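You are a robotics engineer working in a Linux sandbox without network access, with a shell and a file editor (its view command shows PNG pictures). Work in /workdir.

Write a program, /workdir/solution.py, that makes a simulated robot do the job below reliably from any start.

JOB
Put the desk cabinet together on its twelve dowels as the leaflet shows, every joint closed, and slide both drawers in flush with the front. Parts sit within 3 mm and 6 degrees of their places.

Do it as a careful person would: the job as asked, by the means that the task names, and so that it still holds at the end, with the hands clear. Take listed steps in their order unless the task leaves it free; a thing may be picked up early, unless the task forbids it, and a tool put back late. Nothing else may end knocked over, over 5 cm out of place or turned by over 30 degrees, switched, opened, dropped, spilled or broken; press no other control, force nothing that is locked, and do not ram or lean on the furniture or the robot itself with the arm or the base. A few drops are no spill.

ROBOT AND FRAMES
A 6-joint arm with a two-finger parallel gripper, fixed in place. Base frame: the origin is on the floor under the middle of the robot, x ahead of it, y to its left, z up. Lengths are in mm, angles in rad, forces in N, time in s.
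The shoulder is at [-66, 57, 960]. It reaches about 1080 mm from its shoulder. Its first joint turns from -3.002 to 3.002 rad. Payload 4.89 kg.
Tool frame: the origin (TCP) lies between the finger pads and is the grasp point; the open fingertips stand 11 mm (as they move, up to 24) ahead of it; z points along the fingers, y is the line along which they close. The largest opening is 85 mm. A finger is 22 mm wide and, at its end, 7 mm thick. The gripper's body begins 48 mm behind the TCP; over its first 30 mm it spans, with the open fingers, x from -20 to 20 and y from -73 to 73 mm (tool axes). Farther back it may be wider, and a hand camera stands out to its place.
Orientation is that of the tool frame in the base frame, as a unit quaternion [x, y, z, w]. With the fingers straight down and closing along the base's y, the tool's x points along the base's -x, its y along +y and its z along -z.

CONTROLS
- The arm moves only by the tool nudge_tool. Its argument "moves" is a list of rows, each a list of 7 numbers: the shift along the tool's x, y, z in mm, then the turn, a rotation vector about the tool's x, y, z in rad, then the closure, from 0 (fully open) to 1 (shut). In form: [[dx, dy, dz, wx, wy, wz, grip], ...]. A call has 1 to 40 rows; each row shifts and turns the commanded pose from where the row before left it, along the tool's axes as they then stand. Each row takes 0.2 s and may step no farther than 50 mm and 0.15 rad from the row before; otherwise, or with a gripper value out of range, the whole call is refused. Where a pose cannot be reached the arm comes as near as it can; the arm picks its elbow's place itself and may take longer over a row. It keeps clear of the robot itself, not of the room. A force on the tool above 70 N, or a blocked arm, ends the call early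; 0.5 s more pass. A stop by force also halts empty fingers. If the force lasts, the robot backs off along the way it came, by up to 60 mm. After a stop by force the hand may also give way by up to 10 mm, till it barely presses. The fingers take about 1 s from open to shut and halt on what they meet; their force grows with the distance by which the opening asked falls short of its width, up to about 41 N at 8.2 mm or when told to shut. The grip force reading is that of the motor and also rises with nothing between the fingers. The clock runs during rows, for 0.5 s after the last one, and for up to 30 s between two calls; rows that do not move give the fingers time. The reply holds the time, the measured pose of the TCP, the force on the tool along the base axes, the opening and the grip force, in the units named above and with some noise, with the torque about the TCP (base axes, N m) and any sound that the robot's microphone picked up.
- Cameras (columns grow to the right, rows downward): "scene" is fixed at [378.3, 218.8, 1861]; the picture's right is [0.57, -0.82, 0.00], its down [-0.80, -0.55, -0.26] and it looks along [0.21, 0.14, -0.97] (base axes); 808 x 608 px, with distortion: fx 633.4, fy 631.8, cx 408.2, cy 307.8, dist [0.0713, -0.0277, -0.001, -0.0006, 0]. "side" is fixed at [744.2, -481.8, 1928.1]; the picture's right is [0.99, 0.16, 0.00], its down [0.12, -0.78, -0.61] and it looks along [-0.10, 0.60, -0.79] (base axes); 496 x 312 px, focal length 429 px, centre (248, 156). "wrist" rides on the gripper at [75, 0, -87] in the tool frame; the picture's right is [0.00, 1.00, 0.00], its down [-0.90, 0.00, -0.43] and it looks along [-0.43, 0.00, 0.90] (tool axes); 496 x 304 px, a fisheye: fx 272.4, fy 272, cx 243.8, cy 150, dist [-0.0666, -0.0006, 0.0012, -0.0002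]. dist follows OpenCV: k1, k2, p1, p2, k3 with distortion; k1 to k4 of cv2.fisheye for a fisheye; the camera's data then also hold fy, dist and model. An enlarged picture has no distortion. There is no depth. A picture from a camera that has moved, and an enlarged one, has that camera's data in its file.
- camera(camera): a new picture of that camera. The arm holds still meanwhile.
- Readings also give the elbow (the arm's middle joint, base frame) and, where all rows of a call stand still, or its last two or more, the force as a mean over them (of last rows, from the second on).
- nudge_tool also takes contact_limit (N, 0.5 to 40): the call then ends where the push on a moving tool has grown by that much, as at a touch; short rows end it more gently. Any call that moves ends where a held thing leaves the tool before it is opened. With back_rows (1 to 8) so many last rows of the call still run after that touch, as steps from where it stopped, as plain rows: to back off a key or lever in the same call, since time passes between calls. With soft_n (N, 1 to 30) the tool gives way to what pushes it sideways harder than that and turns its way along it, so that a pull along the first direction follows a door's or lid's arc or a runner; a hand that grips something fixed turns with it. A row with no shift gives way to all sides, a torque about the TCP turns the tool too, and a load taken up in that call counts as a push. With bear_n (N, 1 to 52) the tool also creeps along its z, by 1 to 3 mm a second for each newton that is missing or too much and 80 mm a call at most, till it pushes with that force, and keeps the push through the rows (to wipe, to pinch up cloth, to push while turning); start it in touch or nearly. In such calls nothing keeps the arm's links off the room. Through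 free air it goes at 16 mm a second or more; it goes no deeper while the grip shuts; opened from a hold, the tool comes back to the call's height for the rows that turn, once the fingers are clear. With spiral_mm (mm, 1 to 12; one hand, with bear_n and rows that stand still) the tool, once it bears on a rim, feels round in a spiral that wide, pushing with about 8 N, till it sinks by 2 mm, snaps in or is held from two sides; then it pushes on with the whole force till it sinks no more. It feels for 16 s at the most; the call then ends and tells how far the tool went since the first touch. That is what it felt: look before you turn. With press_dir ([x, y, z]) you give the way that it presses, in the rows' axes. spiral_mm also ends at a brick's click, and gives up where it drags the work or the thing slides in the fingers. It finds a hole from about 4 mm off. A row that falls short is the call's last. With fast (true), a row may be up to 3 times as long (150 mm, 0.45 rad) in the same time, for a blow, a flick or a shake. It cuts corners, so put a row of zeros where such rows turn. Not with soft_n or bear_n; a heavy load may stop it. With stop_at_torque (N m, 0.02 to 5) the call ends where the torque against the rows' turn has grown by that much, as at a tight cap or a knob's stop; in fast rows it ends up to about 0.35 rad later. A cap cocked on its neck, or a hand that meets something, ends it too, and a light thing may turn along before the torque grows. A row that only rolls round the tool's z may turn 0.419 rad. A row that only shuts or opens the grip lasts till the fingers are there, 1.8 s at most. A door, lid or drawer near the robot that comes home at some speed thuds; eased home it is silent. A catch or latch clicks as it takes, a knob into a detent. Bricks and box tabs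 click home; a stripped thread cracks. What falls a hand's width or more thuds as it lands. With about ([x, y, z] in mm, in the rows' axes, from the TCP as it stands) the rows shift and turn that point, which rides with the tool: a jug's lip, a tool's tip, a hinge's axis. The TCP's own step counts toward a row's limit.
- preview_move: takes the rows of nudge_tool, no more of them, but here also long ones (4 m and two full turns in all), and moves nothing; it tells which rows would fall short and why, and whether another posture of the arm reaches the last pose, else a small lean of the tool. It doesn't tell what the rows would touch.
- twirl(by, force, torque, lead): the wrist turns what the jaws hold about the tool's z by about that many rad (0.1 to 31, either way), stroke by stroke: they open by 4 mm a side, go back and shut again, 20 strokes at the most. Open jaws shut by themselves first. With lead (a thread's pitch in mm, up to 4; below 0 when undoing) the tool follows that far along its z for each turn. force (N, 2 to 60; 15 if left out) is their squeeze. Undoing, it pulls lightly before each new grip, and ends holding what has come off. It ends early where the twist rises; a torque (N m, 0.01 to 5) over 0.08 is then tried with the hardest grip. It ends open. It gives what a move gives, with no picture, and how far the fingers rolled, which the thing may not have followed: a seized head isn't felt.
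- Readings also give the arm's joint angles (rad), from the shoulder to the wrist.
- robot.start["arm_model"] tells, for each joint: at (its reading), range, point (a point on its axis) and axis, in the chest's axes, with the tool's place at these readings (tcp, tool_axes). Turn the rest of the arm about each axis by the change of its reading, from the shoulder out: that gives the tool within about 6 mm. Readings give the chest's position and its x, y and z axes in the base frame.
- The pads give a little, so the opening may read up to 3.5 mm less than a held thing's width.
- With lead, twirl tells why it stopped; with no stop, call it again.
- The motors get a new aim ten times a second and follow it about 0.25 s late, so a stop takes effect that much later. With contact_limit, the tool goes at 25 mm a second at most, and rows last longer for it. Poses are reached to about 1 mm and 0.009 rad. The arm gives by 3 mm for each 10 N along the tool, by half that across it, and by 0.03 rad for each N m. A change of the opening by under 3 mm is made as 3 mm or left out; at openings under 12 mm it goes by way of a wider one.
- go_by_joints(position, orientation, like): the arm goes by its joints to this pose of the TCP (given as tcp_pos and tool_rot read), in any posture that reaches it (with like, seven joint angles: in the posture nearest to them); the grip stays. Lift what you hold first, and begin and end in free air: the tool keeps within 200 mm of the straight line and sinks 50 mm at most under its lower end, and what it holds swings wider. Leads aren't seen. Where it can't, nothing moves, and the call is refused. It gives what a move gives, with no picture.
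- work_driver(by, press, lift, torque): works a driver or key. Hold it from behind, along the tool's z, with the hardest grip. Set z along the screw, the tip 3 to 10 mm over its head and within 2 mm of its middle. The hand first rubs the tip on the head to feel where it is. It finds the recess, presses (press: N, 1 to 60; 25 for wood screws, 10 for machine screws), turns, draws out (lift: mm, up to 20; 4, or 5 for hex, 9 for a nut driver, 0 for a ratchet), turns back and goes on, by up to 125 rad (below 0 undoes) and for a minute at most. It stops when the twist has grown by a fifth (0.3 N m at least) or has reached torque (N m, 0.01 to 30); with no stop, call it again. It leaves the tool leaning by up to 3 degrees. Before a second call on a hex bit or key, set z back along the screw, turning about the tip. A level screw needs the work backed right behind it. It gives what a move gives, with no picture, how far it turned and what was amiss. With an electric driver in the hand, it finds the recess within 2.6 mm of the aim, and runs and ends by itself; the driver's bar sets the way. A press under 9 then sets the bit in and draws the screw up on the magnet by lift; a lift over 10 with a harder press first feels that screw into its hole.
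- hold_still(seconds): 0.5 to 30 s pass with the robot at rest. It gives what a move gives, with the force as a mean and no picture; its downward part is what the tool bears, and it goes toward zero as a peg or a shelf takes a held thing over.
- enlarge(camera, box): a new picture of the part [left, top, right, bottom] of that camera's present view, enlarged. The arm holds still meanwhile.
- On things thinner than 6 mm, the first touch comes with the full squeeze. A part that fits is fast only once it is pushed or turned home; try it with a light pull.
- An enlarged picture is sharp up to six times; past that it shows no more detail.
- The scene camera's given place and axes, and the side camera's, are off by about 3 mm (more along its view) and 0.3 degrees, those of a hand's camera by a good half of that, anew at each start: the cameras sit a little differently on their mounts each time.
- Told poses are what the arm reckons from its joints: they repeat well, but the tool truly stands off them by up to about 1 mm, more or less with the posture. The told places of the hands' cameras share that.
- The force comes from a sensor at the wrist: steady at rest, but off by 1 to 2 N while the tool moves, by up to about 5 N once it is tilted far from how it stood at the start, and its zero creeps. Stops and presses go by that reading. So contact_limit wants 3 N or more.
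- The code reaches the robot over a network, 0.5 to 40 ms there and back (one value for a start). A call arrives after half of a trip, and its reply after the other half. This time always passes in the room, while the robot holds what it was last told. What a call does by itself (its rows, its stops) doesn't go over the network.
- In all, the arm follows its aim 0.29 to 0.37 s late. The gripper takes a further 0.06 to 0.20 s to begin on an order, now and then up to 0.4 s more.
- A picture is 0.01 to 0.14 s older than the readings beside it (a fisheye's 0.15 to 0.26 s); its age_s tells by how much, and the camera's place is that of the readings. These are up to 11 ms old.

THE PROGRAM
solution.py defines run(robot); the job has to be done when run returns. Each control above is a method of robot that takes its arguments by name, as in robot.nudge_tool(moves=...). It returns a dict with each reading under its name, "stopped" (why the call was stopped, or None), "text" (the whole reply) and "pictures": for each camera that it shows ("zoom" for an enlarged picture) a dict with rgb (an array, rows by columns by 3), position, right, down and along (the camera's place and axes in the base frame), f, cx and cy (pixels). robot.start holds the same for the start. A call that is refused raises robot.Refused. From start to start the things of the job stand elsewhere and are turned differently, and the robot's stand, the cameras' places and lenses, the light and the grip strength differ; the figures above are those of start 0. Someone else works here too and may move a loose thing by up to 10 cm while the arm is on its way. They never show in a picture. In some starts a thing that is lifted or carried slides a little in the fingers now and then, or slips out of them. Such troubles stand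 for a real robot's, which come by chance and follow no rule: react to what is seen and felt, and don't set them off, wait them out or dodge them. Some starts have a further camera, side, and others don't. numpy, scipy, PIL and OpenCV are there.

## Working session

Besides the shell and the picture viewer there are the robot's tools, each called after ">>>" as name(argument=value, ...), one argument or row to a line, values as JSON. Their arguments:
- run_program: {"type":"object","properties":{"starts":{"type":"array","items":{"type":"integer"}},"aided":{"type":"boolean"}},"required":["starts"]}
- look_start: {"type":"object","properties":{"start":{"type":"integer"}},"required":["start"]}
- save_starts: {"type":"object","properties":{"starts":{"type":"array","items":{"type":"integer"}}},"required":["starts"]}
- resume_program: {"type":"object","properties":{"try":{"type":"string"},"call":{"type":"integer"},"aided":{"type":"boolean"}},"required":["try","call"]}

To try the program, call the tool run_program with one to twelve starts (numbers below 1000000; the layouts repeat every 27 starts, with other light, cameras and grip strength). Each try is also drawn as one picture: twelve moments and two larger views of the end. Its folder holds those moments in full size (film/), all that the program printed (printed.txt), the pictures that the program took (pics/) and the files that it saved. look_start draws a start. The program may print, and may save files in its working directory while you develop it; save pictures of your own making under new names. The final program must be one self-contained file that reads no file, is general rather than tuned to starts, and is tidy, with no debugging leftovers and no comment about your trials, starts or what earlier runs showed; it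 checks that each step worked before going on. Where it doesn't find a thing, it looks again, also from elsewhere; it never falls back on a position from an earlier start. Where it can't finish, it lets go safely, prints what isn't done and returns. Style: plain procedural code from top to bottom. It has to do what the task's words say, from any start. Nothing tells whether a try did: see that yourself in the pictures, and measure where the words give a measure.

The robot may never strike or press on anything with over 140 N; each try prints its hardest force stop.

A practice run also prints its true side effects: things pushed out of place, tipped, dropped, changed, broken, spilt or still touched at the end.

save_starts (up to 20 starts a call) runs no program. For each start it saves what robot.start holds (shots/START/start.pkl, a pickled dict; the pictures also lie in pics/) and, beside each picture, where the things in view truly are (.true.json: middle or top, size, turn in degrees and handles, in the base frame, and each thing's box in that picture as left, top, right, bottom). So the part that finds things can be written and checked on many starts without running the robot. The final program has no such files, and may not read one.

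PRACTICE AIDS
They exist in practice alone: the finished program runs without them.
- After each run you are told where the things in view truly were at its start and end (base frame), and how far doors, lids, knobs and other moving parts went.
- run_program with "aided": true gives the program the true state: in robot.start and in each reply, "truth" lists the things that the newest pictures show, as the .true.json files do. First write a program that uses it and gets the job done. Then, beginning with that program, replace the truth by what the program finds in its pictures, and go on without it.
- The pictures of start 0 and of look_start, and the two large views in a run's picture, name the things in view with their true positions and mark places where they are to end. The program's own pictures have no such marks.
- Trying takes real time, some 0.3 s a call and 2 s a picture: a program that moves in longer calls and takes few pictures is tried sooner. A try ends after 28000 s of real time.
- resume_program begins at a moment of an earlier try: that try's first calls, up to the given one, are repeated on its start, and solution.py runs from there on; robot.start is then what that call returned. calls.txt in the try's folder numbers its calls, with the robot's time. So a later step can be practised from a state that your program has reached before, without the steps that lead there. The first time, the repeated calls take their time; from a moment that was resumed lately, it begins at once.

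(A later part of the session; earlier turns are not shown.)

```bash
cd /workdir; cat dev/c_motion.py
```

```text
# ---------------------------------------------------------------- the arm

S = {}          # the robot, its last readings, the commanded pose, the calibration and the things on the desk
FULL_OPENING = 85.3
SHUT = -1.0     # an opening that stands for the hardest grip
ROLL_LIMIT = 3.0


class Trouble(Exception):
    """A step did not work out; its text tells what was seen or felt."""


def learn_arm(start):
    model = start["arm_model"]
    point, axis = np.array(model["point"]) + start["chest position"], np.array(model["axis"])
    tcp = np.array(model["tcp"]) + start["chest position"]
    side = axis[1]
    offset = (point[6] - point[5]) @ -axis[5]
    wrist = point[5] - axis[5] * offset
    links = [np.linalg.norm(np.cross(point[b] - point[a], side)) for a, b in ((1, 3), (3, 4))]
    S.update(shoulder=point[0], upper=links[0], fore=links[1], sideways=(wrist - point[0]) @ side, wrist=offset,
             hand=np.linalg.norm(tcp - wrist), reach=sum(links) - 3)


def posture(T):
    """The arm's coordinates for tool poses: swing, the wrist's place in the arm's plane (out, up), pitch, lean, roll."""
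    x, z = T[..., :3, 0], T[..., :3, 2]
    W = T[..., :3, 3] - S["hand"] * z - S["shoulder"]
    swing = np.arctan2(W[..., 1], W[..., 0]) - np.arcsin(np.minimum(1.0, S["sideways"] / np.hypot(W[..., 0], W[..., 1])))
    out, side = (np.stack([np.cos(a), np.sin(a), 0 * a], -1) for a in (swing, swing + QUARTER))
    e = unit(np.cross(z, side))
    V = W - S["wrist"] * e
    return np.stack([swing, dot(V, out), V[..., 2], np.arctan2(e[..., 2], dot(e, out)), np.arcsin(np.clip(dot(z, side), -1, 1)),
                     np.arctan2(dot(np.cross(x, e), z), -dot(e, x))], -1)


def tool_at(q):
    out, side = np.array([math.cos(q[0]), math.sin(q[0]), 0]), np.array([-math.sin(q[0]), math.cos(q[0]), 0])
    e = math.cos(q[3]) * out + math.sin(q[3]) * np.array(UP)
    z = math.sin(q[4]) * side + math.cos(q[4]) * np.cross(side, e)
    x = -math.cos(q[5]) * e - math.sin(q[5]) * np.cross(z, e)
    p = S["shoulder"] + q[1] * out + [0, 0, q[2]] + S["sideways"] * side + S["wrist"] * e + S["hand"] * z
    return pose(p, R=np.stack([x, np.cross(z, x), z], 1))


def reachable(T, spare=0.0):
    _, out, up, pitch, lean, roll = np.moveaxis(posture(T), -1, 0)
    far = np.hypot(out, up)
    return (far > 250) & (far < S["reach"] - spare) & (pitch > -0.85) & (abs(lean) < 1.15) & (abs(roll) < ROLL_LIMIT - spare / 200)


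def outward(p):
    return unit((np.asarray(p) - S["shoulder"]) * [1, 1, 0])


def distance(p):
    return np.linalg.norm((np.asarray(p) - S["shoulder"])[..., :2], axis=-1)


def bearing(p):
    return math.atan2(*outward(p)[1::-1])


def pointing_down(p, yaw, lean=0.0):
    """The tool at p with its camera on the side opposite to yaw; lean tips the fingers towards yaw."""
    return pose(p, yaw) @ pose(R=np.diag([-1.0, 1.0, -1.0])) @ step([0, 0, 0, 0, -lean, 0])


def raised(T, by):
    return shift(z=by) @ T


def fingertip(opening):
    return math.sqrt(57 ** 2 - (opening / 2 - 6) ** 2) - 33


def hand_boxes(opening):
    tip, w = fingertip(opening), opening / 2
    boxes = [((-19, -42, -98), (19, 42, -48)), ((-38, -38, -190), (38, 38, -96)), ((-56, -18, -125), (-33, 18, -81))]
    for x, y0, y1, z0, z1 in [(11, w, w + 7, tip - 38, tip), (7.5, w, w + 13.5, tip - 41, tip - 5), (15, w, w + 33, tip - 55, tip - 37),
                              (19, min(w, 8) + w / 2, 56 + w / 2, -92, tip - 55)]:
        boxes += [((-x, y0, z0), (x, y1, z1)), ((-x, -y1, z0), (x, -y0, z1))]
    return boxes


def surface(boxes, pitch):
    points = []
    for lo, hi in boxes:
        axes = [np.linspace(a, b, int(math.ceil((b - a) / pitch)) + 1) for a, b in zip(lo, hi)]
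        grid = np.stack(np.meshgrid(*axes, indexing="ij"), -1).reshape(-1, 3)
        points.append(grid[((grid == lo) | (grid == hi)).any(1)])
    return np.concatenate(points)


def gap(points, bodies, radius=0.0):
    """The least distance between the points (or balls) and the bodies."""
    least = 1e3
    low, high = points.min(0), points.max(0)
    for T, lo, hi in bodies:
        middle, half = (lo + hi) / 2, (hi - lo) / 2
        centre = at(T, middle)
        if np.linalg.norm(np.maximum(0, np.maximum(low - centre, centre - high))) - np.linalg.norm(half) - np.max(radius) < min(least, 40):
            d = np.abs((points - centre) @ T[:3, :3]) - half
            least = min(least, (np.linalg.norm(np.maximum(d, 0), axis=1) + np.minimum(d.max(1), 0) - radius).min())
    return least


def arm_balls(T):
    q = posture(T)
    out, side = np.array([math.cos(q[0]), math.sin(q[0]), 0]), np.array([-math.sin(q[0]), math.cos(q[0]), 0])
    far = min(math.hypot(q[1], q[2]), S["reach"])
    rise = math.atan2(q[2], q[1]) + math.acos(np.clip((far ** 2 + S["upper"] ** 2 - S["fore"] ** 2) / (2 * far * S["upper"]), -1, 1))
    elbow = S["shoulder"] + S["upper"] * (math.cos(rise) * out + math.sin(rise) * np.array(UP))
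    V = S["shoulder"] + q[1] * out + [0, 0, q[2]]
    W = T[:3, 3] - S["hand"] * T[:3, 2]
    chain = [elbow, V, V - 25 * side, V + S["sideways"] * side, W, W + 60 * T[:3, 2]]
    return np.concatenate([np.linspace(a, b, 8) for a, b in zip(chain, chain[1:])])


@functools.cache
def skin(opening):
    """Points on the hand and its camera."""
    boxes = hand_boxes(opening)
    return np.concatenate([surface(boxes[3:7], 4), surface(boxes[:3] + boxes[7:] + [((36, -18, -130), (99, 18, -81))], 9)])


def hand_gap(T, opening, bodies):
    """How far the hand and the wrist keep from the bodies."""
    return min(gap(at(T, skin(round(opening))), bodies), gap(arm_balls(T), bodies, 62.0))


def note(reply):
    S.update(reply=reply, tool=pose(reply["tcp_pos"], R=Rotation.from_quat(reply["tool_rot"]).as_matrix()),
             force=np.array(reply["contact_force"], float), opening=reply["gripper_width"])
    return reply


def check_hold():
    stop = S["reply"]["stopped"] or ""
    if held() and S["grip"] == SHUT and ("left the tool" in stop or S["opening"] < held()["grip"]["width"] / 2):
        S.update(aim=S["tool"], adrift=True)
        raise Trouble("the %s slipped in the fingers" % held()["name"])


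def rows_along(poses, stride):
    """Rows from the commanded pose through the poses. Each is rounded as the arm would, and the next makes up for it."""
    rows, here = [], S["aim"]
    closure = 1.0 if S["grip"] == SHUT else round(1 - S["grip"] / FULL_OPENING, 3)
    for goal in poses:
        origin, change = here, inv(here) @ goal
        turn = turn_of(change)
        n = max(1, math.ceil(max(np.linalg.norm(change[:3, 3]) / stride, np.linalg.norm(turn) / (0.003 * stride)) - 0.02))
        for k in range(1, n + 1):
            part = inv(here) @ origin @ step(np.r_[change[:3, 3], turn] * k / n)
            row = np.r_[np.round(part[:3, 3], 1), np.round(turn_of(part), 4)]
            here = here @ step(row)
            rows.append(([float(v) for v in row] + [closure], here))
    return rows


def move(poses, stride=45.0, rest=0, **options):
    """Moves through the poses by at most stride mm a row, then rests for some rows. Tells whether it got there.

    Only a move with options may be stopped on the way; any other stop is trouble."""
    rows = rows_along(poses, stride)
    rows += [([0.0] * 6 + rows[-1][0][6:], rows[-1][1])] * rest
    for first in range(0, len(rows), 40):
        batch = rows[first:first + 40]
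        reply = note(S["robot"].nudge_tool(moves=[row for row, _ in batch], **options))
        S["aim"] = batch[-1][1]
        dbg_move(reply, options) #dbg
        if reply["stopped"] or "bear_n" in options or "out of reach" in reply["text"]:
            S.update(aim=S["tool"], adrift=True)
        check_hold()
        if reply["stopped"] and not options:
            raise Trouble("the arm " + reply["stopped"])
        if reply["stopped"]:
            return False
    return True


def touch(goal, limit=4.0, stride=2.5):
    """Goes slowly and straight towards the goal until the tool meets something. Tells whether it did."""
    start = S["aim"]
    if move([goal], stride, contact_limit=limit):
        return False
    if np.linalg.norm(turn_of(inv(start) @ goal)) < 0.03:
        way = unit((goal - start)[:3, 3])
        S["aim"] = pose(start[:3, 3] + way * ((S["tool"] - start)[:3, 3] @ way), R=goal[:3, :3])
    return True


def press(force, floor, stride=11.0):
    """Pushes straight down with up to that force until the tool is at the height floor, then eases off.

    The arm gives way under the load, outwards and by pitching; the aim leads by as much."""
    start, tare, aside = S["aim"], S["force"], np.zeros(3)
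    out = outward(start[:3, 3])
    for _ in range(10):
        push, level = S["force"] - tare, S["tool"][2, 3]
        load = max(0.0, level - S["aim"][2, 3] + min(0.5 * (force - push[2]), stride))
        aside += 0.1 * push * [1, 1, 0]
        lead = Rotation.from_rotvec(0.0009 * load * np.cross(UP, out)).as_matrix()
        move([pose(np.r_[start[:2, 3], level - load] + aside - 0.13 * load * out, R=lead @ start[:3, :3])], stride / 4, rest=2)
        dbg("       press", round(S["tool"][2, 3] - floor, 2), S["force"] - tare) #dbg
        if S["tool"][2, 3] < floor or (S["force"][2] - tare[2] > 0.9 * force - 1 and level - S["tool"][2, 3] < 0.2):
            break
    move([raised(start, S["tool"][2, 3] - start[2, 3])], 10)


def set_grip(opening, rest=0):
    S["grip"] = opening
    move([S["aim"]], rest=rest)


def anchor(T):
    """Commands the pose outright, so that the commanded pose is known again after a stop. T is where the tool is, in free air."""
    try:
        note(S["robot"].go_by_joints(position=[float(v) for v in T[:3, 3]], like=S["reply"]["joint angles"],
                                     orientation=[float(v) for v in Rotation.from_matrix(T[:3, :3]).as_quat()]))
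        S.update(aim=T, adrift=False)
    except S["robot"].Refused:
        dbg("anchor refused") #dbg
        S["aim"] = S["tool"]
    check_hold()


def within_reach(q):
    q = q.copy()
    q[1] = min(q[1], math.sqrt((S["reach"] - 0.5) ** 2 - q[2] ** 2))
    return q


def route(start, goal, height, radius):
    """Poses from start to goal: up to the height, round within the radius, and down. Gives the three legs."""
    ends = [posture(start), posture(goal)]
    near = abs(ends[0][0] - ends[1][0]) < 0.12 and abs(ends[0][5] - ends[1][5]) < 0.5
    stations = []
    for T, q in zip((start, goal), ends):
        above = within_reach(q + [0, 0, max(0.0, height - T[2, 3]), 0, 0, 0])
        inward = 0.0 if near else max(0.0, distance(tool_at(above)[:3, 3]) - radius)
        stations.append([q, above, above - [0, inward, 0, 0, 0, 0]])
    stations = stations[0] + stations[1][::-1]
    legs = []
    for k, (a, b) in enumerate(zip(stations, stations[1:])):
        n = math.ceil(np.max(np.abs(b - a) / [0.045, 40, 40, 0.09, 0.09, 0.125]) - 0.02)
        legs.append([])
        for i in range(1, n + 1):
            q = a + (b - a) * i / n
            if k in (0, 4):
                q[1] = max(a[1], b[1])
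            if k == 2:
                q[2] += max(0.0, height - tool_at(q)[2, 3])
            legs[k].append(tool_at(within_reach(q)))
    return legs[0], legs[1] + legs[2] + legs[3], legs[4] + [goal]


# ---------------------------------------------------------------- taking pictures

def wrist_view(points):
    """An enlarged wrist picture that holds the points."""
    lens = S["lens"]
    Q = at(inv(S["tool"] @ S["eye"]), points)
    q = np.clip(Q[:, :2] / np.maximum(Q[:, 2:], 10), [-0.95, -0.95], [0.95, 0.62])
    middle, half = (q.min(0) + q.max(0)) / 2, max(0.152, (q.max(0) - q.min(0)).max() / 2 + 0.02)
    middle[1] = np.clip(middle[1], -0.55, 0.5)
    ends = middle + [[-half, 0], [half, 0]]
    r = np.linalg.norm(ends, axis=1, keepdims=True) + 1e-9
    angle = np.arctan(r)
    uv = ends / r * angle * (1 + lens["dist"][0] * angle ** 2) * lens["f"] + [lens["cx"], lens["cy"]]
    height, width = lens["rgb"].shape[:2]
    box = np.clip([uv[0, 0], uv[:, 1].min() - 5, uv[1, 0], uv[:, 1].max() + 5], 0, [width, height] * 2)
    picture = S["robot"].enlarge(camera="wrist", box=[int(round(v)) for v in box])["pictures"]["zoom"]
    view = as_view(picture, S["mount"])
    view["tool"] = view["T"] @ inv(S["mount"]) @ inv(S["eye"])
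    view["hand"] = solids(dict(boxes=hand_boxes(S["opening"])), view["tool"], 1.0)
    view["rgb"] = picture["rgb"] #dbg
    return view


def scene_view(points=None):
    """The scene camera's picture, or an enlarged part of it that holds the points."""
    if points is None:
        picture = S["robot"].camera(camera="scene")["pictures"]["scene"]
    else:
        uv = project(S["overview"], points)
        middle, half = (uv.min(0) + uv.max(0)) / 2, np.maximum((uv.max(0) - uv.min(0)) / 2 + 6, [68, 51])
        height, width = S["overview"]["img"].shape[:2]
        box = np.clip(np.r_[middle - half, middle + half], [0, 0, 20, 20], [width - 20, height - 20, width, height])
        picture = S["robot"].enlarge(camera="scene", box=[int(v) for v in box])["pictures"]["zoom"]
    view = as_view(picture)
    view["T"] = S["scene_error"] @ view["T"]
    view["rgb"] = picture["rgb"] #dbg
    return view


def viewpoint(point, yaw, lean, far):
    """The tool pose from which the wrist camera sees the point well ahead of the fingers, from that far."""
    T = pointing_down((0, 0, 0), yaw, lean)
    T[:3, 3] = point - at(T, S["eye"][:3, 3] + far * np.array([-0.28, 0, 0.96]))
    return tool_at(within_reach(posture(T)))
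```

```bash
cd /workdir; cat dev/d_world.py
```

```text
# ---------------------------------------------------------------- the things on the desk
# A thing is a dict with its name, shape and pose T. One that sits in another (its host) or in the hand has its pose there as seat.
# A thing that is lost has no pose, only a trail: the places where it was last, or over which it was carried.
# If the hand itself left it somewhere, it also has the pose that was meant for it.

ROUGH = [5, 5, 2, 0.002, 0.002, 0.1]       # slacks for a fit: on the desk at an unknown height,
FLAT = [5, 5, 0.4, 0.002, 0.002, 0.1]      # on the measured desk,
PLAY = [1, 1, 0.3, 0.004, 0.004, 0.02]     # in a seat,
FREE = [5, 5, 5, 0.1, 0.1, 0.1]            # and lying anyhow
PATCH = 190.0                              # half the side of a patch of the desk that is searched in one picture


def add_thing(name, shape, host=None, seat=None):
    S["things"].append(dict(name=name, shape=shape, T=None, trail=None, meant=None, host=host, seat=seat))


def named(name):
    return next(thing for thing in S["things"] if thing["name"] == name)


def guests(host):
    return [thing for thing in S["things"] if thing["host"] == host["name"]]


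def held():
    return next((thing for thing in S["things"] if thing["host"] == "hand"), None)


def lost():
    return [thing for thing in S["things"] if not thing["host"] and thing["T"] is None]


def pose_of(thing):
    if thing["host"] == "hand":
        return S["tool"] @ thing["seat"]
    if not thing["host"]:
        return thing["T"]
    T = pose_of(named(thing["host"]))
    return None if T is None else T @ thing["seat"]


def known(thing):
    if pose_of(thing) is None:
        raise Trouble("the %s was not found" % thing["name"])
    return pose_of(thing)


def lose(thing, why, meant=None):
    """Forgets where the thing is, so that the next survey searches for it. Gives the trouble to raise."""
    here = pose_of(thing)[:3, 3]
    before = thing["T"][:3, 3] if thing is held() else here
    trail = np.linspace(here, before, 1 + round(np.linalg.norm((here - before)[:2]) / PATCH))
    thing.update(trail=trail * [1, 1, 0] + [0, 0, S["desk"]], meant=meant, host=None, T=None)
    return Trouble("the %s %s" % (thing["name"], why))


def whole(host, but=()):
    """The shape of a thing together with what sits in it."""
    inside = [guest for guest in guests(host) if not any(guest is other for other in but)]
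    seats = [guest["seat"][:3, 3] for guest in inside]
    even = all(any(np.linalg.norm(p * [-1, -1, 1] - q) < 3 for q in seats) for p in seats)
    return dict(joined([(host["shape"], np.eye(4))] + [(guest["shape"], guest["seat"]) for guest in inside]),
                period=host["shape"]["period"] if even else 2 * math.pi)


def bodies(but=(), grow=0.0):
    """The bodies of all things whose place is known, but for the given ones and what sits in them."""
    left_out = [thing["name"] for thing in but if thing]
    return [body for thing in S["things"] if thing["name"] not in left_out and thing["host"] not in left_out and pose_of(thing) is not None
            for body in solids(thing["shape"], pose_of(thing), grow)]


def in_the_way(thing):
    """The bodies that may hide the thing."""
    return bodies([thing, held()]) + (solids(whole(held()), pose_of(held()), 2) if held() else [])


def desk_body():
    return [(shift(z=S["desk"]), np.array([330.0, -800, -50]), np.array([1500.0, 1300, 0]))]


def extent(thing, margin=0.0):
    return corners(solids(whole(thing), pose_of(thing), margin))


def middle_of(shape, T):
    box = corners(solids(shape, np.eye(4)))
    return at(T, (box.min(0) + box.max(0)) / 2)


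def points_on(shape, T, pitch):
    return np.concatenate([at(place, surface([(lo, hi)], pitch)) for place, lo, hi in solids(shape, T)])


def rests_of(shape):
    return [step(rest) for rest in shape.get("rests", [STANDING])]


def rest_of(thing):
    """The number of the rest that comes nearest to how the thing lies."""
    return int(np.argmin([tilt_of(known(thing) @ inv(rest)) for rest in rests_of(thing["shape"])]))


def neighbours(thing, having):
    """The other things on the desk whose shapes have that entry."""
    return [other for other in S["things"] if other is not thing and not other["host"] and other["T"] is not None and having in other["shape"]]


def clearance_map(taken, rim=15):
    """For each place of the desk's chart: how far it lies, seen from above, from the bodies and from a rim along the desk's edge."""
    chart = S["chart"]
    free = ~covered(chart, taken) & ndimage.binary_erosion(chart["desk"], iterations=round(rim / chart["cell"]))
    return cv2.distanceTransform(free.astype(np.uint8), cv2.DIST_L2, 5) * chart["cell"]


# ---------------------------------------------------------------- getting about

def ways_round(goal, height):
    """Routes to the goal, from the handiest on. A load goes over the desk, and round open drawers, as far as it can."""
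    low = [route(S["aim"], goal, height + extra, radius) for extra, radius in ((0, 850), (0, 820), (15, 790), (15, 760), (40, 720))]
    if held():
        drawers = [body for other in neighbours(held(), "tips") if other["shape"] is DRAWER for body in solids(DRAWER, other["T"], 10)]
        clearance = clearance_map(drawers, 40)
        low.sort(key=lambda legs: sum(max(0, 30 - read_off(S["chart"], clearance, T[:3, 3])) for T in legs[1]) // 30)
    return low + [route(S["aim"], goal, height + 130, 720)]


def travel(goal, rest=3):
    """Goes to the goal over the top of everything on the desk, and clear of the leaflet."""
    load = held()
    points = np.concatenate([skin(85)[::7]] + ([points_on(whole(load), load["seat"], 25)] if load else []))
    tops = [corners([body])[:, 2].max() for body in bodies([load, named("leaflet")])]
    tops += [S["desk"] + 75] + [S["desk"] + 135 for _ in lost()]
    between = [tool_at(q) for q in np.linspace(posture(S["aim"]), posture(goal), 7)]
    height = max(tops) + 18 + max([T[2, 3] - at(T, points)[:, 2].min() for T in between] + [fingertip(0)])
    others = bodies([load])
    for up, across, down in ways_round(goal, height):
        if all(gap(at(T, points), others) > 12 and gap(arm_balls(T), others, 62.0) > 0 for T in across[::2]):
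            break
    if S["adrift"]:
        move([S["aim"]] + up + across, rest=1)
        anchor(S["aim"])
        up = across = []
    move(up + across + down, rest=rest)
    if np.linalg.norm((S["tool"] - goal)[:3, 3]) > 8:
        raise Trouble("the arm did not get to where it was sent")


def park():
    """Swings the arm out of the scene camera's sight of the desk."""
    eye = S["overview"]["T"][:3, 3]
    spots = np.array([[x, y, S["desk"]] for x in range(350, 1200, 60) for y in range(-250, 950, 60) if x + 0.9 * y > 680], float)
    rays = unit(spots - eye)
    now = posture(S["aim"])
    options = []
    for swing in (-1.3, -1.0, 1.3, 1.6):
        T = tool_at(np.array([swing, 400, 290, 0, 0, now[5] if held() else 0]))
        clearance = np.linalg.norm(np.cross((arm_balls(T) - eye)[:, None], rays[None]), axis=2).min()
        options.append((min(clearance, 130) - 10 * abs(swing - now[0]), T))
    travel(max(options, key=lambda option: option[0])[1])


def view_of(point, yaw, far):
    """Goes to where the wrist camera sees the point from that far, looking towards yaw or nearly so."""
    others = bodies([held()]) + desk_body()
    load = points_on(whole(held()), held()["seat"], 15) if held() else np.zeros((1, 3))
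    for more, turn, lean in itertools.product((0, 60, 130), (0, 0.35, -0.35, 0.8, -0.8), (0.25, 0)):
        T = viewpoint(point, yaw + turn, lean, far + more)
        if reachable(T) and min(hand_gap(T, S["opening"], others), gap(at(T, load), others)) > 15:
            return travel(T)
    raise Trouble("the hand finds no room to look")


# ---------------------------------------------------------------- finding things

LEANS = [(0, 0, 0)] + [(a * x, a * y, 0) for a in (0.25, 0.5, 0.75) for x, y in ((1, 0), (-1, 0), (0, 1), (0, -1))]


def search_desk(thing, chart):
    """The pose of a thing that stands anywhere on the desk between the other things, or None."""
    shape, others = whole(thing), bodies([thing])
    found = candidates(chart, shape, chart["desk"] & ~covered(chart, bodies([thing], 6)), 3)
    best = max((fit([chart["view"]], shape, T, ROUGH, (6, 6, 0, 0, 0, 0.08), others) for _, T in found), key=trust)
    T = best[0]
    if shape["period"] > math.pi:
        view = scene_view(corners(solids(shape, T, 15)))
        T = max((fit([view], shape, T @ pose(yaw=yaw), ROUGH, (6, 6, 0, 0, 0, 0.05), others) for yaw in (0, math.pi)), key=trust)[0]
    dbg("  found", thing["name"], T[:3, 3], round(math.degrees(yaw_of(T))), round(best[1], 2), round(trust(best), 2)) #dbg
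    return pose(np.r_[T[:2, 3], S["desk"]], yaw_of(T)) if trust(best) > 0.55 else None


def pass_over_known(view):
    """Marks the edges in a picture that the hand and the known things account for, so that a search passes them over."""
    fresh = np.ones(view["img"].shape[:2], np.float32)
    blanks = view["hand"] + (solids(whole(held()), pose_of(held()), 2) if held() else [])
    for thing in S["things"]:
        if thing["host"] or thing["T"] is None:
            continue
        if thing["shape"] is LEAFLET:
            blanks = blanks + solids(LEAFLET, thing["T"], 4)
        for m in fit_along(pose(thing["T"][:3, 3]), [view], whole(thing), thing["T"], ROUGH, None, bodies([thing]))[2]:
            halves = m["normal"][:, ::-1] * [1, -1] * 2.2 * m["scale"]
            ends = np.round(np.stack([m["uv"] - halves, m["uv"] + halves], 1)).astype(np.int32)
            cv2.polylines(fresh, list(ends), False, 0, int(2 + 1.2 * m["scale"]))
    for box in (corners([body]) for body in blanks):
        if at(inv(view["T"]), box)[:, 2].min() > 5:
            cv2.fillConvexPoly(fresh, cv2.convexHull(np.round(project(view, box)).astype(np.int32)), 0)
    return dict(view, fresh=fresh)


def sight_axes(view, point):
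    """A frame at the point whose z runs to the camera."""
    z = unit(view["T"][:3, 3] - point)
    x = unit(np.cross(Y, z))
    return pose(point, R=np.stack([x, np.cross(z, x), z], 1))


def on_top(shape, T, view, others):
    """The pose moved along the line of sight until it is neither in the other things nor mostly behind them."""
    eye, points = view["T"][:3, 3], points_on(shape, T, 8)
    way = unit(eye - middle_of(shape, T))
    for far in range(0, 130, 4):
        if gap(points + far * way, others) > -4 and hidden(eye, points + far * way, others).mean() < 0.6:
            return pose(far * way) @ T
    return T


def guesses(thing, view, spot):
    """How a lost thing may lie round the spot, going by one picture. Each guess has its evidence and its line of sight."""
    shape, others = whole(thing), bodies([thing])
    chart = chart_of(view, S["desk"], spot - PATCH, spot + PATCH, 1.5, view["T"][:3, 3] - spot)
    free = read_off(S["chart"], S["chart"]["desk"], np.stack([chart["x"], chart["y"]], -1))
    rough = []
    for rest, lean in itertools.product(rests_of(thing["shape"]), LEANS if "rests" in thing["shape"] else LEANS[:1]):
        lie = step([0, 0, 0, *lean]) @ rest
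        lie = raised(lie, corners(solids(shape, rest))[:, 2].min() - corners(solids(shape, lie))[:, 2].min())
        found = candidates(chart, dict(joined([(shape, lie)]), period=shape["period"]), free, 1 if any(lean) else 3)
        rough += [(merit * (1 if any(lean) else 1.2), T @ lie) for merit, T in found if merit > 0]
    rough = [T for _, T in sorted(rough, key=lambda pair: -pair[0])[:12]]
    rough += [T @ pose(yaw=math.pi) for T in rough[:2] if shape["period"] > math.pi]
    fits = []
    for T in rough:
        for start in (T, on_top(shape, T, view, others)):
            fits.append(fit_along(sight_axes(view, middle_of(shape, start)), [view], shape, start, FREE, (3, 3, 0, 0, 0, 0.05), others))
    fits = sorted((result for result in fits if trust(result) > 0.4), key=evidence, reverse=True) #dbg
    for r in fits[:3]: dbg("    guess", thing["name"], middle_of(shape, r[0]), r[0][2, :3] * 100, round(r[1], 2), round(trust(r), 2), round(evidence(r))) #dbg
    dbg_fit("guess " + thing["name"], view, [(shape, r[0]) for r in fits[:1]], others) #dbg
    return [dict(T=result[0], evidence=evidence(result), axes=sight_axes(view, middle_of(shape, result[0]))) for result in fits if trust(result) > 0.4]


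def settled(shape, T):
    """The pose put exactly on the desk, if it is nearly one of the shape's rests there."""
    if shape is DOWEL:
        x = unit(np.cross(UP, T[:3, 2]) + [1e-6, 0, 0])
        T = pose(T[:3, 3], R=np.stack([x, np.cross(T[:3, 2], x), T[:3, 2]], 1))
    for rest in rests_of(shape):
        middle = middle_of(shape, T)
        level = pose(np.r_[middle[:2], S["desk"]], yaw_of(T @ inv(rest)))
        level = level @ pose(-middle_of(shape, rest) * [1, 1, 0]) @ rest
        box = corners(solids(shape, np.eye(4)))
        if np.abs(at(level, box) - at(T, box)).max() < 2.2:
            return level
    return T


def inspect(thing, guessed):
    """Looks from two sides at the place of these guesses. Gives how far the best fit can be trusted, and its pose."""
    shape, others = whole(thing), in_the_way(thing)
    spot = guessed[0]["axes"][:3, 3]
    views = []
    for turn in (0.9, -0.9):
        thing["T"] = guessed[0]["T"]
        try:
            view_of(spot, bearing(spot) + turn, 250)
        finally:
            thing["T"] = None
        views.append(pass_over_known(wrist_view(corners(solids(shape, guessed[0]["T"], 28)))))
    fits = []
    for guess in guessed[:8]:
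        result = [guess["T"]]
        for span in ((4, 4, 22, 0, 0, 0), (1.5, 1.5, 3, 0.12, 0.12, 0.04), None):
            result = fit_along(pose(middle_of(shape, result[0]), R=guess["axes"][:3, :3]), views, shape, result[0], FREE, span, others)
        fits.append(result)
    best = max(fits, key=evidence)
    dbg("    inspected", thing["name"], middle_of(shape, best[0]), best[0][2, :3] * 100, round(best[1], 2), round(trust(best), 2), [round(evidence(r)) for r in fits]) #dbg
    for view in views: dbg_fit("inspect " + thing["name"], view, [(shape, best[0])], others) #dbg
    return trust(best), settled(thing["shape"], best[0])


def hunt(thing):
    """Searches for a lost thing where it was left, then patch by patch, first along its trail, with both cameras."""
    if thing["meant"] is not None:
        middle = middle_of(thing["shape"], thing["meant"])
        sure, T = inspect(thing, [dict(T=about(middle, 0.6 * np.array(lean)) @ thing["meant"], axes=pose(middle)) for lean in LEANS[:5]])
        if sure > 0.48:
            return T
    desk = np.array([(x, y, S["desk"]) for x in range(350, 1200, 240) for y in range(-450, 1000, 240)], float)
    desk = desk[read_off(S["chart"], ndimage.binary_dilation(S["chart"]["desk"], iterations=20), desk)]
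    best = (0.55 if S["troubles"] < 3 else 0.45, None)
    for spots, close in itertools.product([desk] if thing["trail"] is None else [thing["trail"], desk], (False, True)):
        guessed = []
        if not close:
            park()
        for spot in spots:
            patch = spot + np.array([(x, y, 0) for x in (-150, 150) for y in (-150, 150)])
            if close:
                view_of(spot, bearing(spot), 360)
            guessed += guesses(thing, pass_over_known(wrist_view(patch) if close else scene_view(patch)), spot)
        guessed.sort(key=lambda guess: -guess["evidence"])
        for _ in range(min(len(guessed), 4, 1 + len(spots))):
            near = [np.linalg.norm((guess["axes"] - guessed[0]["axes"])[:3, 3]) < 45 for guess in guessed]
            if guessed:
                best = max(best, inspect(thing, list(itertools.compress(guessed, near))), key=lambda found: found[0])
            if best[0] > 0.7:
                return best[1]
            guessed = [guess for guess, tried in zip(guessed, near) if not tried]
    return best[1]


def still_there(thing, view):
    result = fit_along(pose(thing["T"][:3, 3]), [view], whole(thing), thing["T"], ROUGH, (4, 4, 0, 0, 0, 0.03), bodies([thing]))
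    dbg("  check", thing["name"], result[0][:3, 3] - thing["T"][:3, 3], round(result[1], 2)) #dbg
    return result[1] > 0.6 or not result[2]


def survey():
    """Checks in a scene picture where the things on the desk are, and searches for those that are not there."""
    park()
    S["overview"] = view = scene_view()
    S["chart"] = desk_map(view, S["desk"])
    for thing in S["things"]:
        if not thing["host"] and thing["T"] is not None:
            if not still_there(thing, view) and not still_there(thing, scene_view(extent(thing, 25))):
                lose(thing, "has moved")
    for thing in lost():
        if thing["trail"] is None:
            thing["T"] = search_desk(thing, S["chart"])
    for thing in lost():
        thing["T"] = hunt(thing)


def calibrate():
    """Looks at the base from several sides and solves for the wrist camera's true mount and the desk's height."""
    base = named("base")
    rough = T = known(base)
    sights = []
    for yaw, lean, far in [(0, 0.5, 270), (1.3, 0.3, 300), (2.4, 0, 270), (0.6, 0, 300), (-1.3, 0.3, 300), (-2.6, 0, 270)]:
        travel(viewpoint(at(T, (0, 0, BASE_TOP)), bearing(T[:3, 3]) + yaw, lean, far))
        view = wrist_view(corners(solids(BASE, T, 14)))
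        seen, score, matches = fit([view], BASE, T, [5, 5, 5, 0.02, 0.02, 0.1], (14, 14, 6, 0, 0, 0.03), bodies([base]))
        dbg("cal", seen[:3, 3], turn_of(seen) * 1000, round(score, 2)) #dbg
        if score < 0.65 or np.linalg.norm(seen[:2, 3] - T[:2, 3]) > (12 if sights else 20):
            base.update(T=None, trail=None)
            raise Trouble("the base is not where it was seen")
        sights += matches
        T = pose(seen[:3, 3], yaw_of(seen))

    def misfit(x):
        place = T @ step([x[0], x[1], x[2], 0, 0, x[3]])
        errors = [x[4:] / np.repeat([0.7, 0.0012], 3)]
        for m in sights:
            view = dict(m["view"], T=m["view"]["T"] @ step(x[4:]))
            errors.append(np.sqrt(m["vote"]) * dot(project(view, at(place, m["P"])) - m["uv"], m["normal"]))
        return np.concatenate(errors)

    x = optimize.least_squares(misfit, np.zeros(10), x_scale="jac").x
    if np.sqrt(np.mean(misfit(x) ** 2)) > 1.2:
        base.update(T=None, trail=None)
        raise Trouble("the pictures of the base do not agree")
    base["T"] = T @ step([x[0], x[1], x[2], 0, 0, x[3]])
    S.update(mount=step(x[4:]), desk=base["T"][2, 3], scene_error=pose(base["T"][:3, 3] - rough[:3, 3]))
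    for thing in S["things"]:
        if thing["T"] is not None and thing is not base:
            thing["T"] = S["scene_error"] @ thing["T"]
    dbg("calibrated", base["T"][:3, 3], math.degrees(yaw_of(base["T"])), x[4:7], x[7:] * 1000, "rms", np.sqrt(np.mean(misfit(x) ** 2))) #dbg


def look(thing):
    """Corrects, by a wrist picture from here, the pose of a thing on the desk. Gives the picture."""
    view = wrist_view(extent(thing, 14))
    shifty = [guest for guest in guests(thing) if thing["shape"] is BASE and (guest["shape"] is PANEL or guest["shape"] is DRAWER)]
    shape = whole(thing, shifty)
    others = in_the_way(thing) + [body for guest in shifty for body in solids(guest["shape"], pose_of(guest), 1)]
    score = -1.0
    for span, gain in ((None, 0), ((4, 4, 0, 0, 0, 0.03), 0.03), ((24, 24, 0, 0, 0, 0.2), 0.08)):
        if score + 2.5 * gain < 1:
            tried = fit_along(pose(np.r_[thing["T"][:2, 3], S["desk"]]), [view], shape, thing["T"], FLAT, span, others)
            dbg("  look", thing["name"], tried[0][:3, 3] - thing["T"][:3, 3], round(1000 * yaw_of(tried[0] @ inv(thing["T"]))), round(tried[1], 2)) #dbg
            if tried[1] > score + gain:
                T, score, _ = tried
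    dbg_fit(thing["name"], view, [(shape, T)], others) #dbg
    if score < 0.58:
        raise lose(thing, "is not where it was seen")
    thing["T"] = pose(np.r_[T[:2, 3], thing["T"][2, 3]], yaw_of(T @ inv(thing["T"]))) @ pose(R=thing["T"][:3, :3])
    return view


def look_in_seat(thing, view, slack=PLAY, span=(2, 2, 0, 0, 0, 0.03)):
    """Corrects the pose of a thing in its host by a picture. Tells whether the picture shows it there."""
    T, score, _ = fit([view], thing["shape"], pose_of(thing), slack, span, in_the_way(thing))
    dbg("  seat", thing["name"], (inv(pose_of(thing)) @ T)[:3, 3], 1000 * turn_of(inv(pose_of(thing)) @ T), round(score, 2)) #dbg
    if score > 0.5:
        change = inv(named(thing["host"])["T"]) @ T @ inv(thing["seat"])
        for part in [thing] + [other for other in guests(named(thing["host"])) if other.get("stands on") == thing["name"]]:
            part["seat"] = change @ part["seat"]
    return score > 0.5


def look_at_parts(host, parts, view, span=(2, 2, 0, 0, 0, 0.03)):
    """Corrects by a picture how the host itself stands, and then these parts, which have play in it."""
    others = in_the_way(host) + [body for guest in guests(host) for body in solids(guest["shape"], pose_of(guest))]
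    T, score, _ = fit([view], host["shape"], host["T"], PLAY, None, others)
    dbg("  base alone", (inv(host["T"]) @ T)[:3, 3], round(1000 * yaw_of(inv(host["T"]) @ T)), round(score, 2)) #dbg
    if score > 0.5:
        host["T"] = pose(np.r_[T[:2, 3], S["desk"]], yaw_of(T))
    for part in parts:
        look_in_seat(part, view, span=span)


def edge_on(thing):
    """Whether the held thing is a panel between the pads, of which the wrist camera sees only the edges."""
    return thing["shape"] is PANEL and thing["grip"]["width"] < 10


def look_in_hand(least=0.7):
    """Corrects how the held thing sits in the fingers; it may have slid along the pads or turned between them.

    Gives False for a panel that seems to have done so, by a score under the least; a picture of its edges does not tell how."""
    thing = held()
    view = wrist_view(extent(thing, 10))
    T, closing = view["tool"] @ thing["seat"], view["tool"][:3, 1]
    level = unit(np.cross(UP, closing))
    pads = pose(at(view["tool"], (0, 0, 12)), R=np.stack([level, closing, np.cross(level, closing)], 1))
    shape, across = (HELD_DOWEL, 0) if thing["shape"] is DOWEL else (HELD_PANEL, 0) if edge_on(thing) else (whole(thing), 1)
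    sag = 0.02 if thing["shape"] is DRAWER else 0.004
    score = -1.0
    for slide, swing, gain in ((0, 0, 0), (26, 0.02, 0.05), (9, 0.25, 0.06), (26, 0.6, 0.15))[:1 if edge_on(thing) else 4]:
        if score + 2.5 * gain < 1:
            slack = [0.1 + 2 * across, 0.3, 2, sag, 0.05, 0.004] if slide else [0.1 + 0.3 * across, 0.3, 0.4, sag, 0.01, 0.004]
            tried = fit_along(pads, [view], shape, T, slack, ((4 + 20 * swing) * across, 0, slide, 0, swing, 0) if slide else None, bodies([thing]))
            dbg("  in hand", thing["name"], (inv(pads) @ tried[0] @ inv(T) @ pads)[:3, 3], 1000 * turn_of(inv(pads) @ tried[0] @ inv(T) @ pads), round(tried[1], 2)) #dbg
            if tried[1] > score + 1.6 * gain:
                seen, score, _ = tried
    dbg_fit("held " + thing["name"], view, [(shape, seen)], bodies([thing])) #dbg
    if score > 0.45:
        thing["seat"] = inv(view["tool"]) @ seen
    return score > least or not edge_on(thing)
```

```bash
cd /workdir; sed -n 1,290p dev/e_task.py
```

```text
# ---------------------------------------------------------------- choosing a grip
# A grip has the tool's pose in the thing's frame as the fingers close (take) and from then on (hold).

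STANDOFF = 55.0
LEAST_ROOM = 2.5
LIFT = shift(z=25)


def tools_round(point, axis, width, pinch):
    """The tool poses that close along the axis with the fingertips, or for a pinch the pads' lowest corner, at the point."""
    down = np.array([0, -1.0, 0] if pinch else [0, 0, -1.0])
    for y in (np.array(axis, float), -np.array(axis, float)):
        for angle in (np.arange(-6, 7) if pinch else np.arange(36)) * math.pi / 18:
            z = math.cos(angle) * down + math.sin(angle) * np.cross(y, down)
            x = np.cross(y, z)
            yield pose(point - z * fingertip(width) - 11 * pinch * np.sign(round(x @ down, 6)) * x, R=np.stack([x, y, z], 1))


def grips_of(shape, nudged=False):
    key = (id(shape), nudged)
    if key not in S["grips"]:
        S["grips"][key] = found = []
        flips = [about(middle_of(shape, np.eye(4)), math.pi * np.array(axis)) for axis in shape.get("flips", [])]
        for pinch in (False, True)[:2 - nudged]:
            for point, axis, width, cost in shape.get("pinches" if pinch else "holds", []):
                if nudged:
                    changes = [(about(point, turn), 4 * np.linalg.norm(turn)) for turn in shape.get("nudges", [])]
                else:
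                    changes = [(np.eye(4), 0)] + [(flip, 0.3) for flip in flips]
                found += [dict(hold=hold, take=change @ hold, width=width, open=82 if nudged else min(width + 17, 84),
                               nudged=nudged, pinch=pinch, cost=cost + extra)
                          for hold in tools_round(point, axis, width, pinch) for change, extra in changes]
    return S["grips"][key]


def strain(tools):
    """How awkward these tool poses are: a lean costs most, a camera on the side away from the robot a little."""
    lean = np.arccos(np.clip(-tools[..., 2, 2], -1, 1))
    cost = 3 * lean ** 2 + 0.15 * (1 + dot(tools[..., :3, 0], outward(tools[..., :3, 3])))
    return np.where((lean < 1.1) & reachable(tools, 4), cost, np.inf)


def room(shape, T, grip, way, taking, others):
    """How much room the hand has to take a thing from T or to leave it there; way moves it from there into free air."""
    tool = T @ grip["take" if taking else "hold"]
    path = [tool, tool @ shift(z=-STANDOFF / 2), tool @ shift(z=-STANDOFF)]
    if not reachable(np.array([tool, path[-1], way @ tool]), 4).all():
        return -1.0
    own = solids(shape, T)
    tests = [(tool, grip["width"] + 8, [] if taking and grip["nudged"] else own)]
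    tests += [(P, grip["open"], own) for P in path] + [(way @ tool, grip["width"], [])]
    brush = LEAST_ROOM + 0.5 if grip["pinch"] and abs(T[2, 1]) > 0.9 else 0.0    # a pinch may brush what the thing lies on
    least = 1e3
    for P, opening, itself in tests:
        least = min(least, hand_gap(raised(P, brush), opening, others))
        if least >= LEAST_ROOM:
            least = min(least, 2 * hand_gap(P, opening, itself))
        if least < LEAST_ROOM:
            break
    return least


def round_about(thing):
    return bodies([thing]) + desk_body()


def take_costs(thing, grips):
    """What it costs to take the thing with each grip. After trouble, chance mixes them, so that another grip gets its turn."""
    mix = np.random.default_rng(S["troubles"]).random(len(grips)) * min(1.0, 0.4 * max(0, S["troubles"] - 1))
    lying = "pinches" in thing["shape"] and abs(known(thing)[2, 1]) > 0.85 and thing is not held()
    costs = np.array([np.inf if lying and not grip["pinch"] else grip["cost"] for grip in grips])
    return costs + strain(known(thing) @ np.array([grip["take"] for grip in grips])) + mix


def plan(thing, goals, way, grips=None):
    """The best grip with which the thing can be taken from where it is to one of the goals, or None."""
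    grips = grips or grips_of(thing["shape"])
    shape, T, others = whole(thing), known(thing), round_about(thing)
    costs = take_costs(thing, grips)
    grips, costs = list(itertools.compress(grips, costs < np.inf)), costs[costs < np.inf]
    if not grips:
        return None
    costs = costs[:, None] + 1.5 * strain(np.array(goals)[None] @ np.array([grip["hold"] for grip in grips])[:, None])
    best, lowest, rooms, left = None, np.inf, {}, 400
    for i, j in zip(*np.unravel_index(np.argsort(costs, axis=None), costs.shape)):
        if costs[i, j] >= lowest or left < 0:
            break
        if i not in rooms:
            rooms[i] = 7.0 if thing is held() else room(shape, T, grips[i], LIFT, True, others)
        if rooms[i] >= LEAST_ROOM:
            least = min(rooms[i], room(shape, goals[j], grips[i], way, False, others))
            left -= 30 if best else 1
            if least >= LEAST_ROOM and costs[i, j] + 0.12 * max(0, 7 - least) < lowest:
                best, lowest = dict(grips[i], room=least), costs[i, j] + 0.12 * max(0, 7 - least)
    return best


def grips_for(thing, rest, nudged):
    """The best few grips that have room where the thing is, and with which it can be turned to this rest."""
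    if thing is held():
        return [dict(thing["grip"], hold=inv(thing["seat"]), take=inv(thing["seat"]))]
    grips = [grip for grip in grips_of(thing["shape"], nudged) if (rest @ grip["hold"])[2, 2] < -0.46]
    if not grips:
        return []
    costs = take_costs(thing, grips) + np.array([3 * math.acos(-min(1.0, max(-1.0, (rest @ grip["hold"])[2, 2]))) ** 2 for grip in grips])
    shape, others = whole(thing), round_about(thing)
    fitting = (grips[k] for k in np.argsort(costs) if costs[k] < np.inf and room(shape, known(thing), grips[k], LIFT, True, others) >= LEAST_ROOM)
    return list(itertools.islice(fitting, 20))


# ---------------------------------------------------------------- choosing a place to set a thing down

def drawer_lane(bays=BAY_X):
    """The room in front of the cabinet that a drawer needs on its way in."""
    return dict(boxes=[((x - 48, -222, BASE_TOP + 2), (x + 48, FRONT_Y, 100)) for x in bays])


def free_spots(thing, rest, taken=(), rim=15):
    """Poses on the desk in which the thing, resting in this way, has room round it, the nearest first."""
    now = known(thing)
    clearance = clearance_map(bodies([thing]) + solids(drawer_lane(), known(named("base"))) + list(taken), rim)
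    box = corners(solids(whole(thing), rest))
    footprint = surface([(box.min(0) * [1, 1, 0], box.max(0) * [1, 1, 0] + UP)], 20)[::2]
    places = np.array([(x, y, S["desk"]) for x in range(200, 1000, 20) for y in range(-500, 900, 20)])
    places = places[(distance(places) > 480) & (distance(places) < 880)]
    spots = []
    for turn in np.arange(-5, 7) * math.pi / 6:
        yaw = yaw_of(now @ inv(rest)) + turn
        least = read_off(S["chart"], clearance, places[:, None] + at(pose(yaw=yaw), footprint)).min(1)
        costs = np.linalg.norm(places - now[:3, 3], axis=1) + 30 * abs(turn) + 4 * np.maximum(0, 60 - least)
        spots += [(cost, p, yaw) for cost, p in zip(costs[least > 15], places[least > 15])]
    spots.sort(key=lambda spot: spot[0])
    return [pose(p, yaw) @ rest for _, p, yaw in spots[:10] + spots[10:1200:17]]


def stations(thing, rest):
    """Where the thing can be left in this rest, as (host, pose). A panel stands only in the rack."""
    if thing["shape"] is PANEL and abs(rest[2, 1]) < 0.5:
        rack = named("rack")
        slots = [p for p in RACK_SEATS if all(guest is thing or abs(guest["seat"][1, 3] - p[1]) > 10 for guest in guests(rack))]
        return [(rack, known(rack) @ pose(p) @ turn @ rest) for p in slots for turn in HALF_TURNS]
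    return [(None, T) for T in free_spots(thing, rest)]


def plan_move(thing, rests, will_do):
    """A grip, a host and a pose for leaving the thing in one of the rests, such that will_do() holds with it there; or None."""
    now = dict(thing)
    for nudged, rest in itertools.product((False, True), rests):
        grips = grips_for(thing, rest, nudged)
        for host, T in stations(thing, rest) if grips else []:
            grip = plan(thing, [T], LIFT, grips)
            thing.update(host=None, T=T)
            fine = grip and will_do()
            thing.update(now)
            if fine:
                return grip, host, T
    return None


# ---------------------------------------------------------------- taking and leaving things

HALF_TURNS = [np.eye(4), pose(yaw=math.pi)]


def pick(thing, grip, lift=25):
    """Looks at the thing from close by and takes it. Gives False if it lies so differently that the grip will not do."""
    dbg("pick", thing["name"], "lean %.0f" % math.degrees(math.pi - tilt_of(known(thing) @ grip["take"])), "room %.1f" % grip["room"], grip["hold"][:3, 3], "nudged" * grip["nudged"], "pinch" * grip["pinch"]) #dbg
    S["grip"] = grip["open"]
    travel(known(thing) @ grip["take"] @ shift(z=-STANDOFF))
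    view = look(named(thing["host"]) if thing["host"] else thing)
    if thing["host"] and not look_in_seat(thing, view, [0.5, 0.5, 0.2, 0.004, 0.004, 0.004] if thing["shape"] is DOWEL else PLAY, None):
        raise lose(thing, "is not in the " + thing["host"])
    tool = pose_of(thing) @ grip["take"]
    if np.linalg.norm((tool @ shift(z=-STANDOFF) - S["aim"])[:3, 3]) > 12:
        return False
    if room(whole(thing), pose_of(thing), grip, shift(z=lift), True, round_about(thing)) < 1:
        return False
    move([tool @ shift(z=-STANDOFF + 10), tool @ shift(z=-30)], 25)
    if touch(tool, 5, 5) and np.linalg.norm((S["tool"] - tool)[:3, 3]) > 3:
        raise lose(thing, "could not be reached, the fingers met something")
    set_grip(SHUT, 1)
    dbg("  gripped", S["opening"], S["force"]) #dbg
    if not max(0.6 * grip["width"], grip["width"] - 4) < S["opening"] < grip["width"] + (12 if grip["nudged"] else 2.5):
        why = "was not gripped, the fingers closed to %.1f mm" % S["opening"]
        set_grip(grip["open"])
        raise lose(thing, why)
    off = inv(tool) @ S["tool"]
    thing.update(T=pose_of(thing), host="hand", seat=inv(grip["hold"] @ step([off[0, 3], 0, off[2, 3], 0, turn_of(off)[1], 0])), grip=grip)
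    thing["stands on"] = None
    if lift:
        move([raised(tool, lift)], 9)
    return True


def tool_for(T):
    """The tool pose that puts the held thing at T."""
    return T @ inv(held()["seat"])


def let_go(host, T):
    """Opens the fingers and backs off; the thing that they held stays at the pose T in that host, or on the desk."""
    thing = held()
    set_grip(thing["grip"]["open"], 1)
    thing.update(host=host and host["name"], T=T, seat=T)
    move([S["aim"] @ shift(z=-32)], 16)


def best_goal(goals, way):
    """Which of the goals suits the held thing as it sits in the fingers, or None."""
    thing = held()
    grip = dict(thing["grip"], hold=inv(thing["seat"]))
    costs = strain(np.array(goals) @ grip["hold"])
    return next((k for k in np.argsort(costs) if costs[k] < np.inf and room(whole(thing), goals[k], grip, way, False, round_about(thing)) > 0), None)


def set_down(T):
    travel(tool_for(LIFT @ T))
    look_in_hand()
    move([tool_for(raised(T, 14))], 20)
    touch(tool_for(raised(T, -8)), 3.5, 2)
    let_go(None, T)


def lower_in(T, depth, force):
    """Lowers the held thing by that depth into its place at T, feeling for the way in. Gives what it still lacks."""
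    tool = tool_for(T)

    def lack():
        return S["tool"][2, 3] - tool[2, 3]

    for tries_left in (2, 1, 0):
        touch(raised(tool, -1.5), 5, 2.5)
        dbg("  lowered", round(lack(), 1), S["tool"][:2, 3] - tool[:2, 3]) #dbg
        if depth - 3 < lack() < depth + 2.5:
            press(min(force, 12), tool[2, 3], 3)
        if not depth - 3 < lack() < depth + 2.5 or not tries_left:
            break
        move([S["aim"]], rest=3, bear_n=10, spiral_mm=3, press_dir=[float(v) for v in -S["aim"][2, :3]])
        tool = pose(np.r_[S["tool"][:2, 3], tool[2, 3]], R=tool[:3, :3])
        S["aim"] = raised(tool, lack())
    if 1 < lack() < depth - 3:
        press(force, tool[2, 3], 5)
    return lack()


def square_up(goals, way):
    """Stands the held panel on the desk between the loose fingers and grips it anew, as suits the goals best.

    It then sits square in the fingers, and only its place along its length is left to be seen."""
    panel, now = held(), dict(held())
    grips = [grip for grip in grips_of(PANEL) if np.allclose(grip["take"], grip["hold"]) and grip["hold"][1, 1] * panel["seat"][1, 1] > 0.5]
    for T in free_spots(panel, np.eye(4)):
        panel.update(host=None, T=T)
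        grip = plan(panel, goals, way, grips)
        panel.update(now)
        if grip and best_goal([T], shift(z=45)) is not None:
            break
    else:
        raise Trouble("the %s finds no place to stand" % panel["name"])
    dbg("square up at", T[:3, 3], "lean %.0f" % math.degrees(math.pi - tilt_of(grip["hold"])), grip["hold"][:3, 3]) #dbg
    travel(tool_for(raised(T, 45)), 0)
    if not touch(tool_for(raised(T, -16)), 3, 3):
        raise Trouble("the %s did not meet the desk" % panel["name"])
    dbg("  stands at", round(pose_of(panel)[2, 3] - T[2, 3], 1)) #dbg
    set_grip(14, 2)
    move([T @ grip["hold"]], 12, rest=1)
    panel.update(T=T, grip=grip, seat=inv(grip["hold"]))
    set_grip(SHUT, 2)
    view = wrist_view(extent(panel, 20))
    seen, score, _ = fit([view], HELD_PANEL, T, [2, 0.6, 0.2, 0.008, 0.002, 0.008], (20, 0, 0, 0, 0, 0), bodies([panel]))
    dbg("  stood anew", (inv(T) @ seen)[:3, 3], 1000 * turn_of(inv(T) @ seen), round(score, 2)) #dbg
    dbg_fit("anew", view, [(HELD_PANEL, seen)], bodies([panel])) #dbg
    if score > 0.45:
        panel["seat"] = inv(view["tool"]) @ seen
    move([raised(S["aim"], 25)], 9)


def put_in(host, way_in, turns, depth, force, beside=(), aside=0):
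    """Puts the held thing into its host and lets go. Tells whether it went in.

    way_in() gives the thing's poses in the host from free air to its seat; the last leg goes down, by depth into a hole or groove.
    The host and the parts beside the seat are looked at first, from aside if the thing hides them.
    A panel that has moved in the fingers, or is held off its middle and would swing at a touch, is squared up first."""
    thing = held()

    def best_path():
        paths = [[known(host) @ seat @ turn for seat in way_in()] for turn in turns]
        k = best_goal([path[-1] for path in paths], paths[0][0] @ inv(paths[0][-1]))
```

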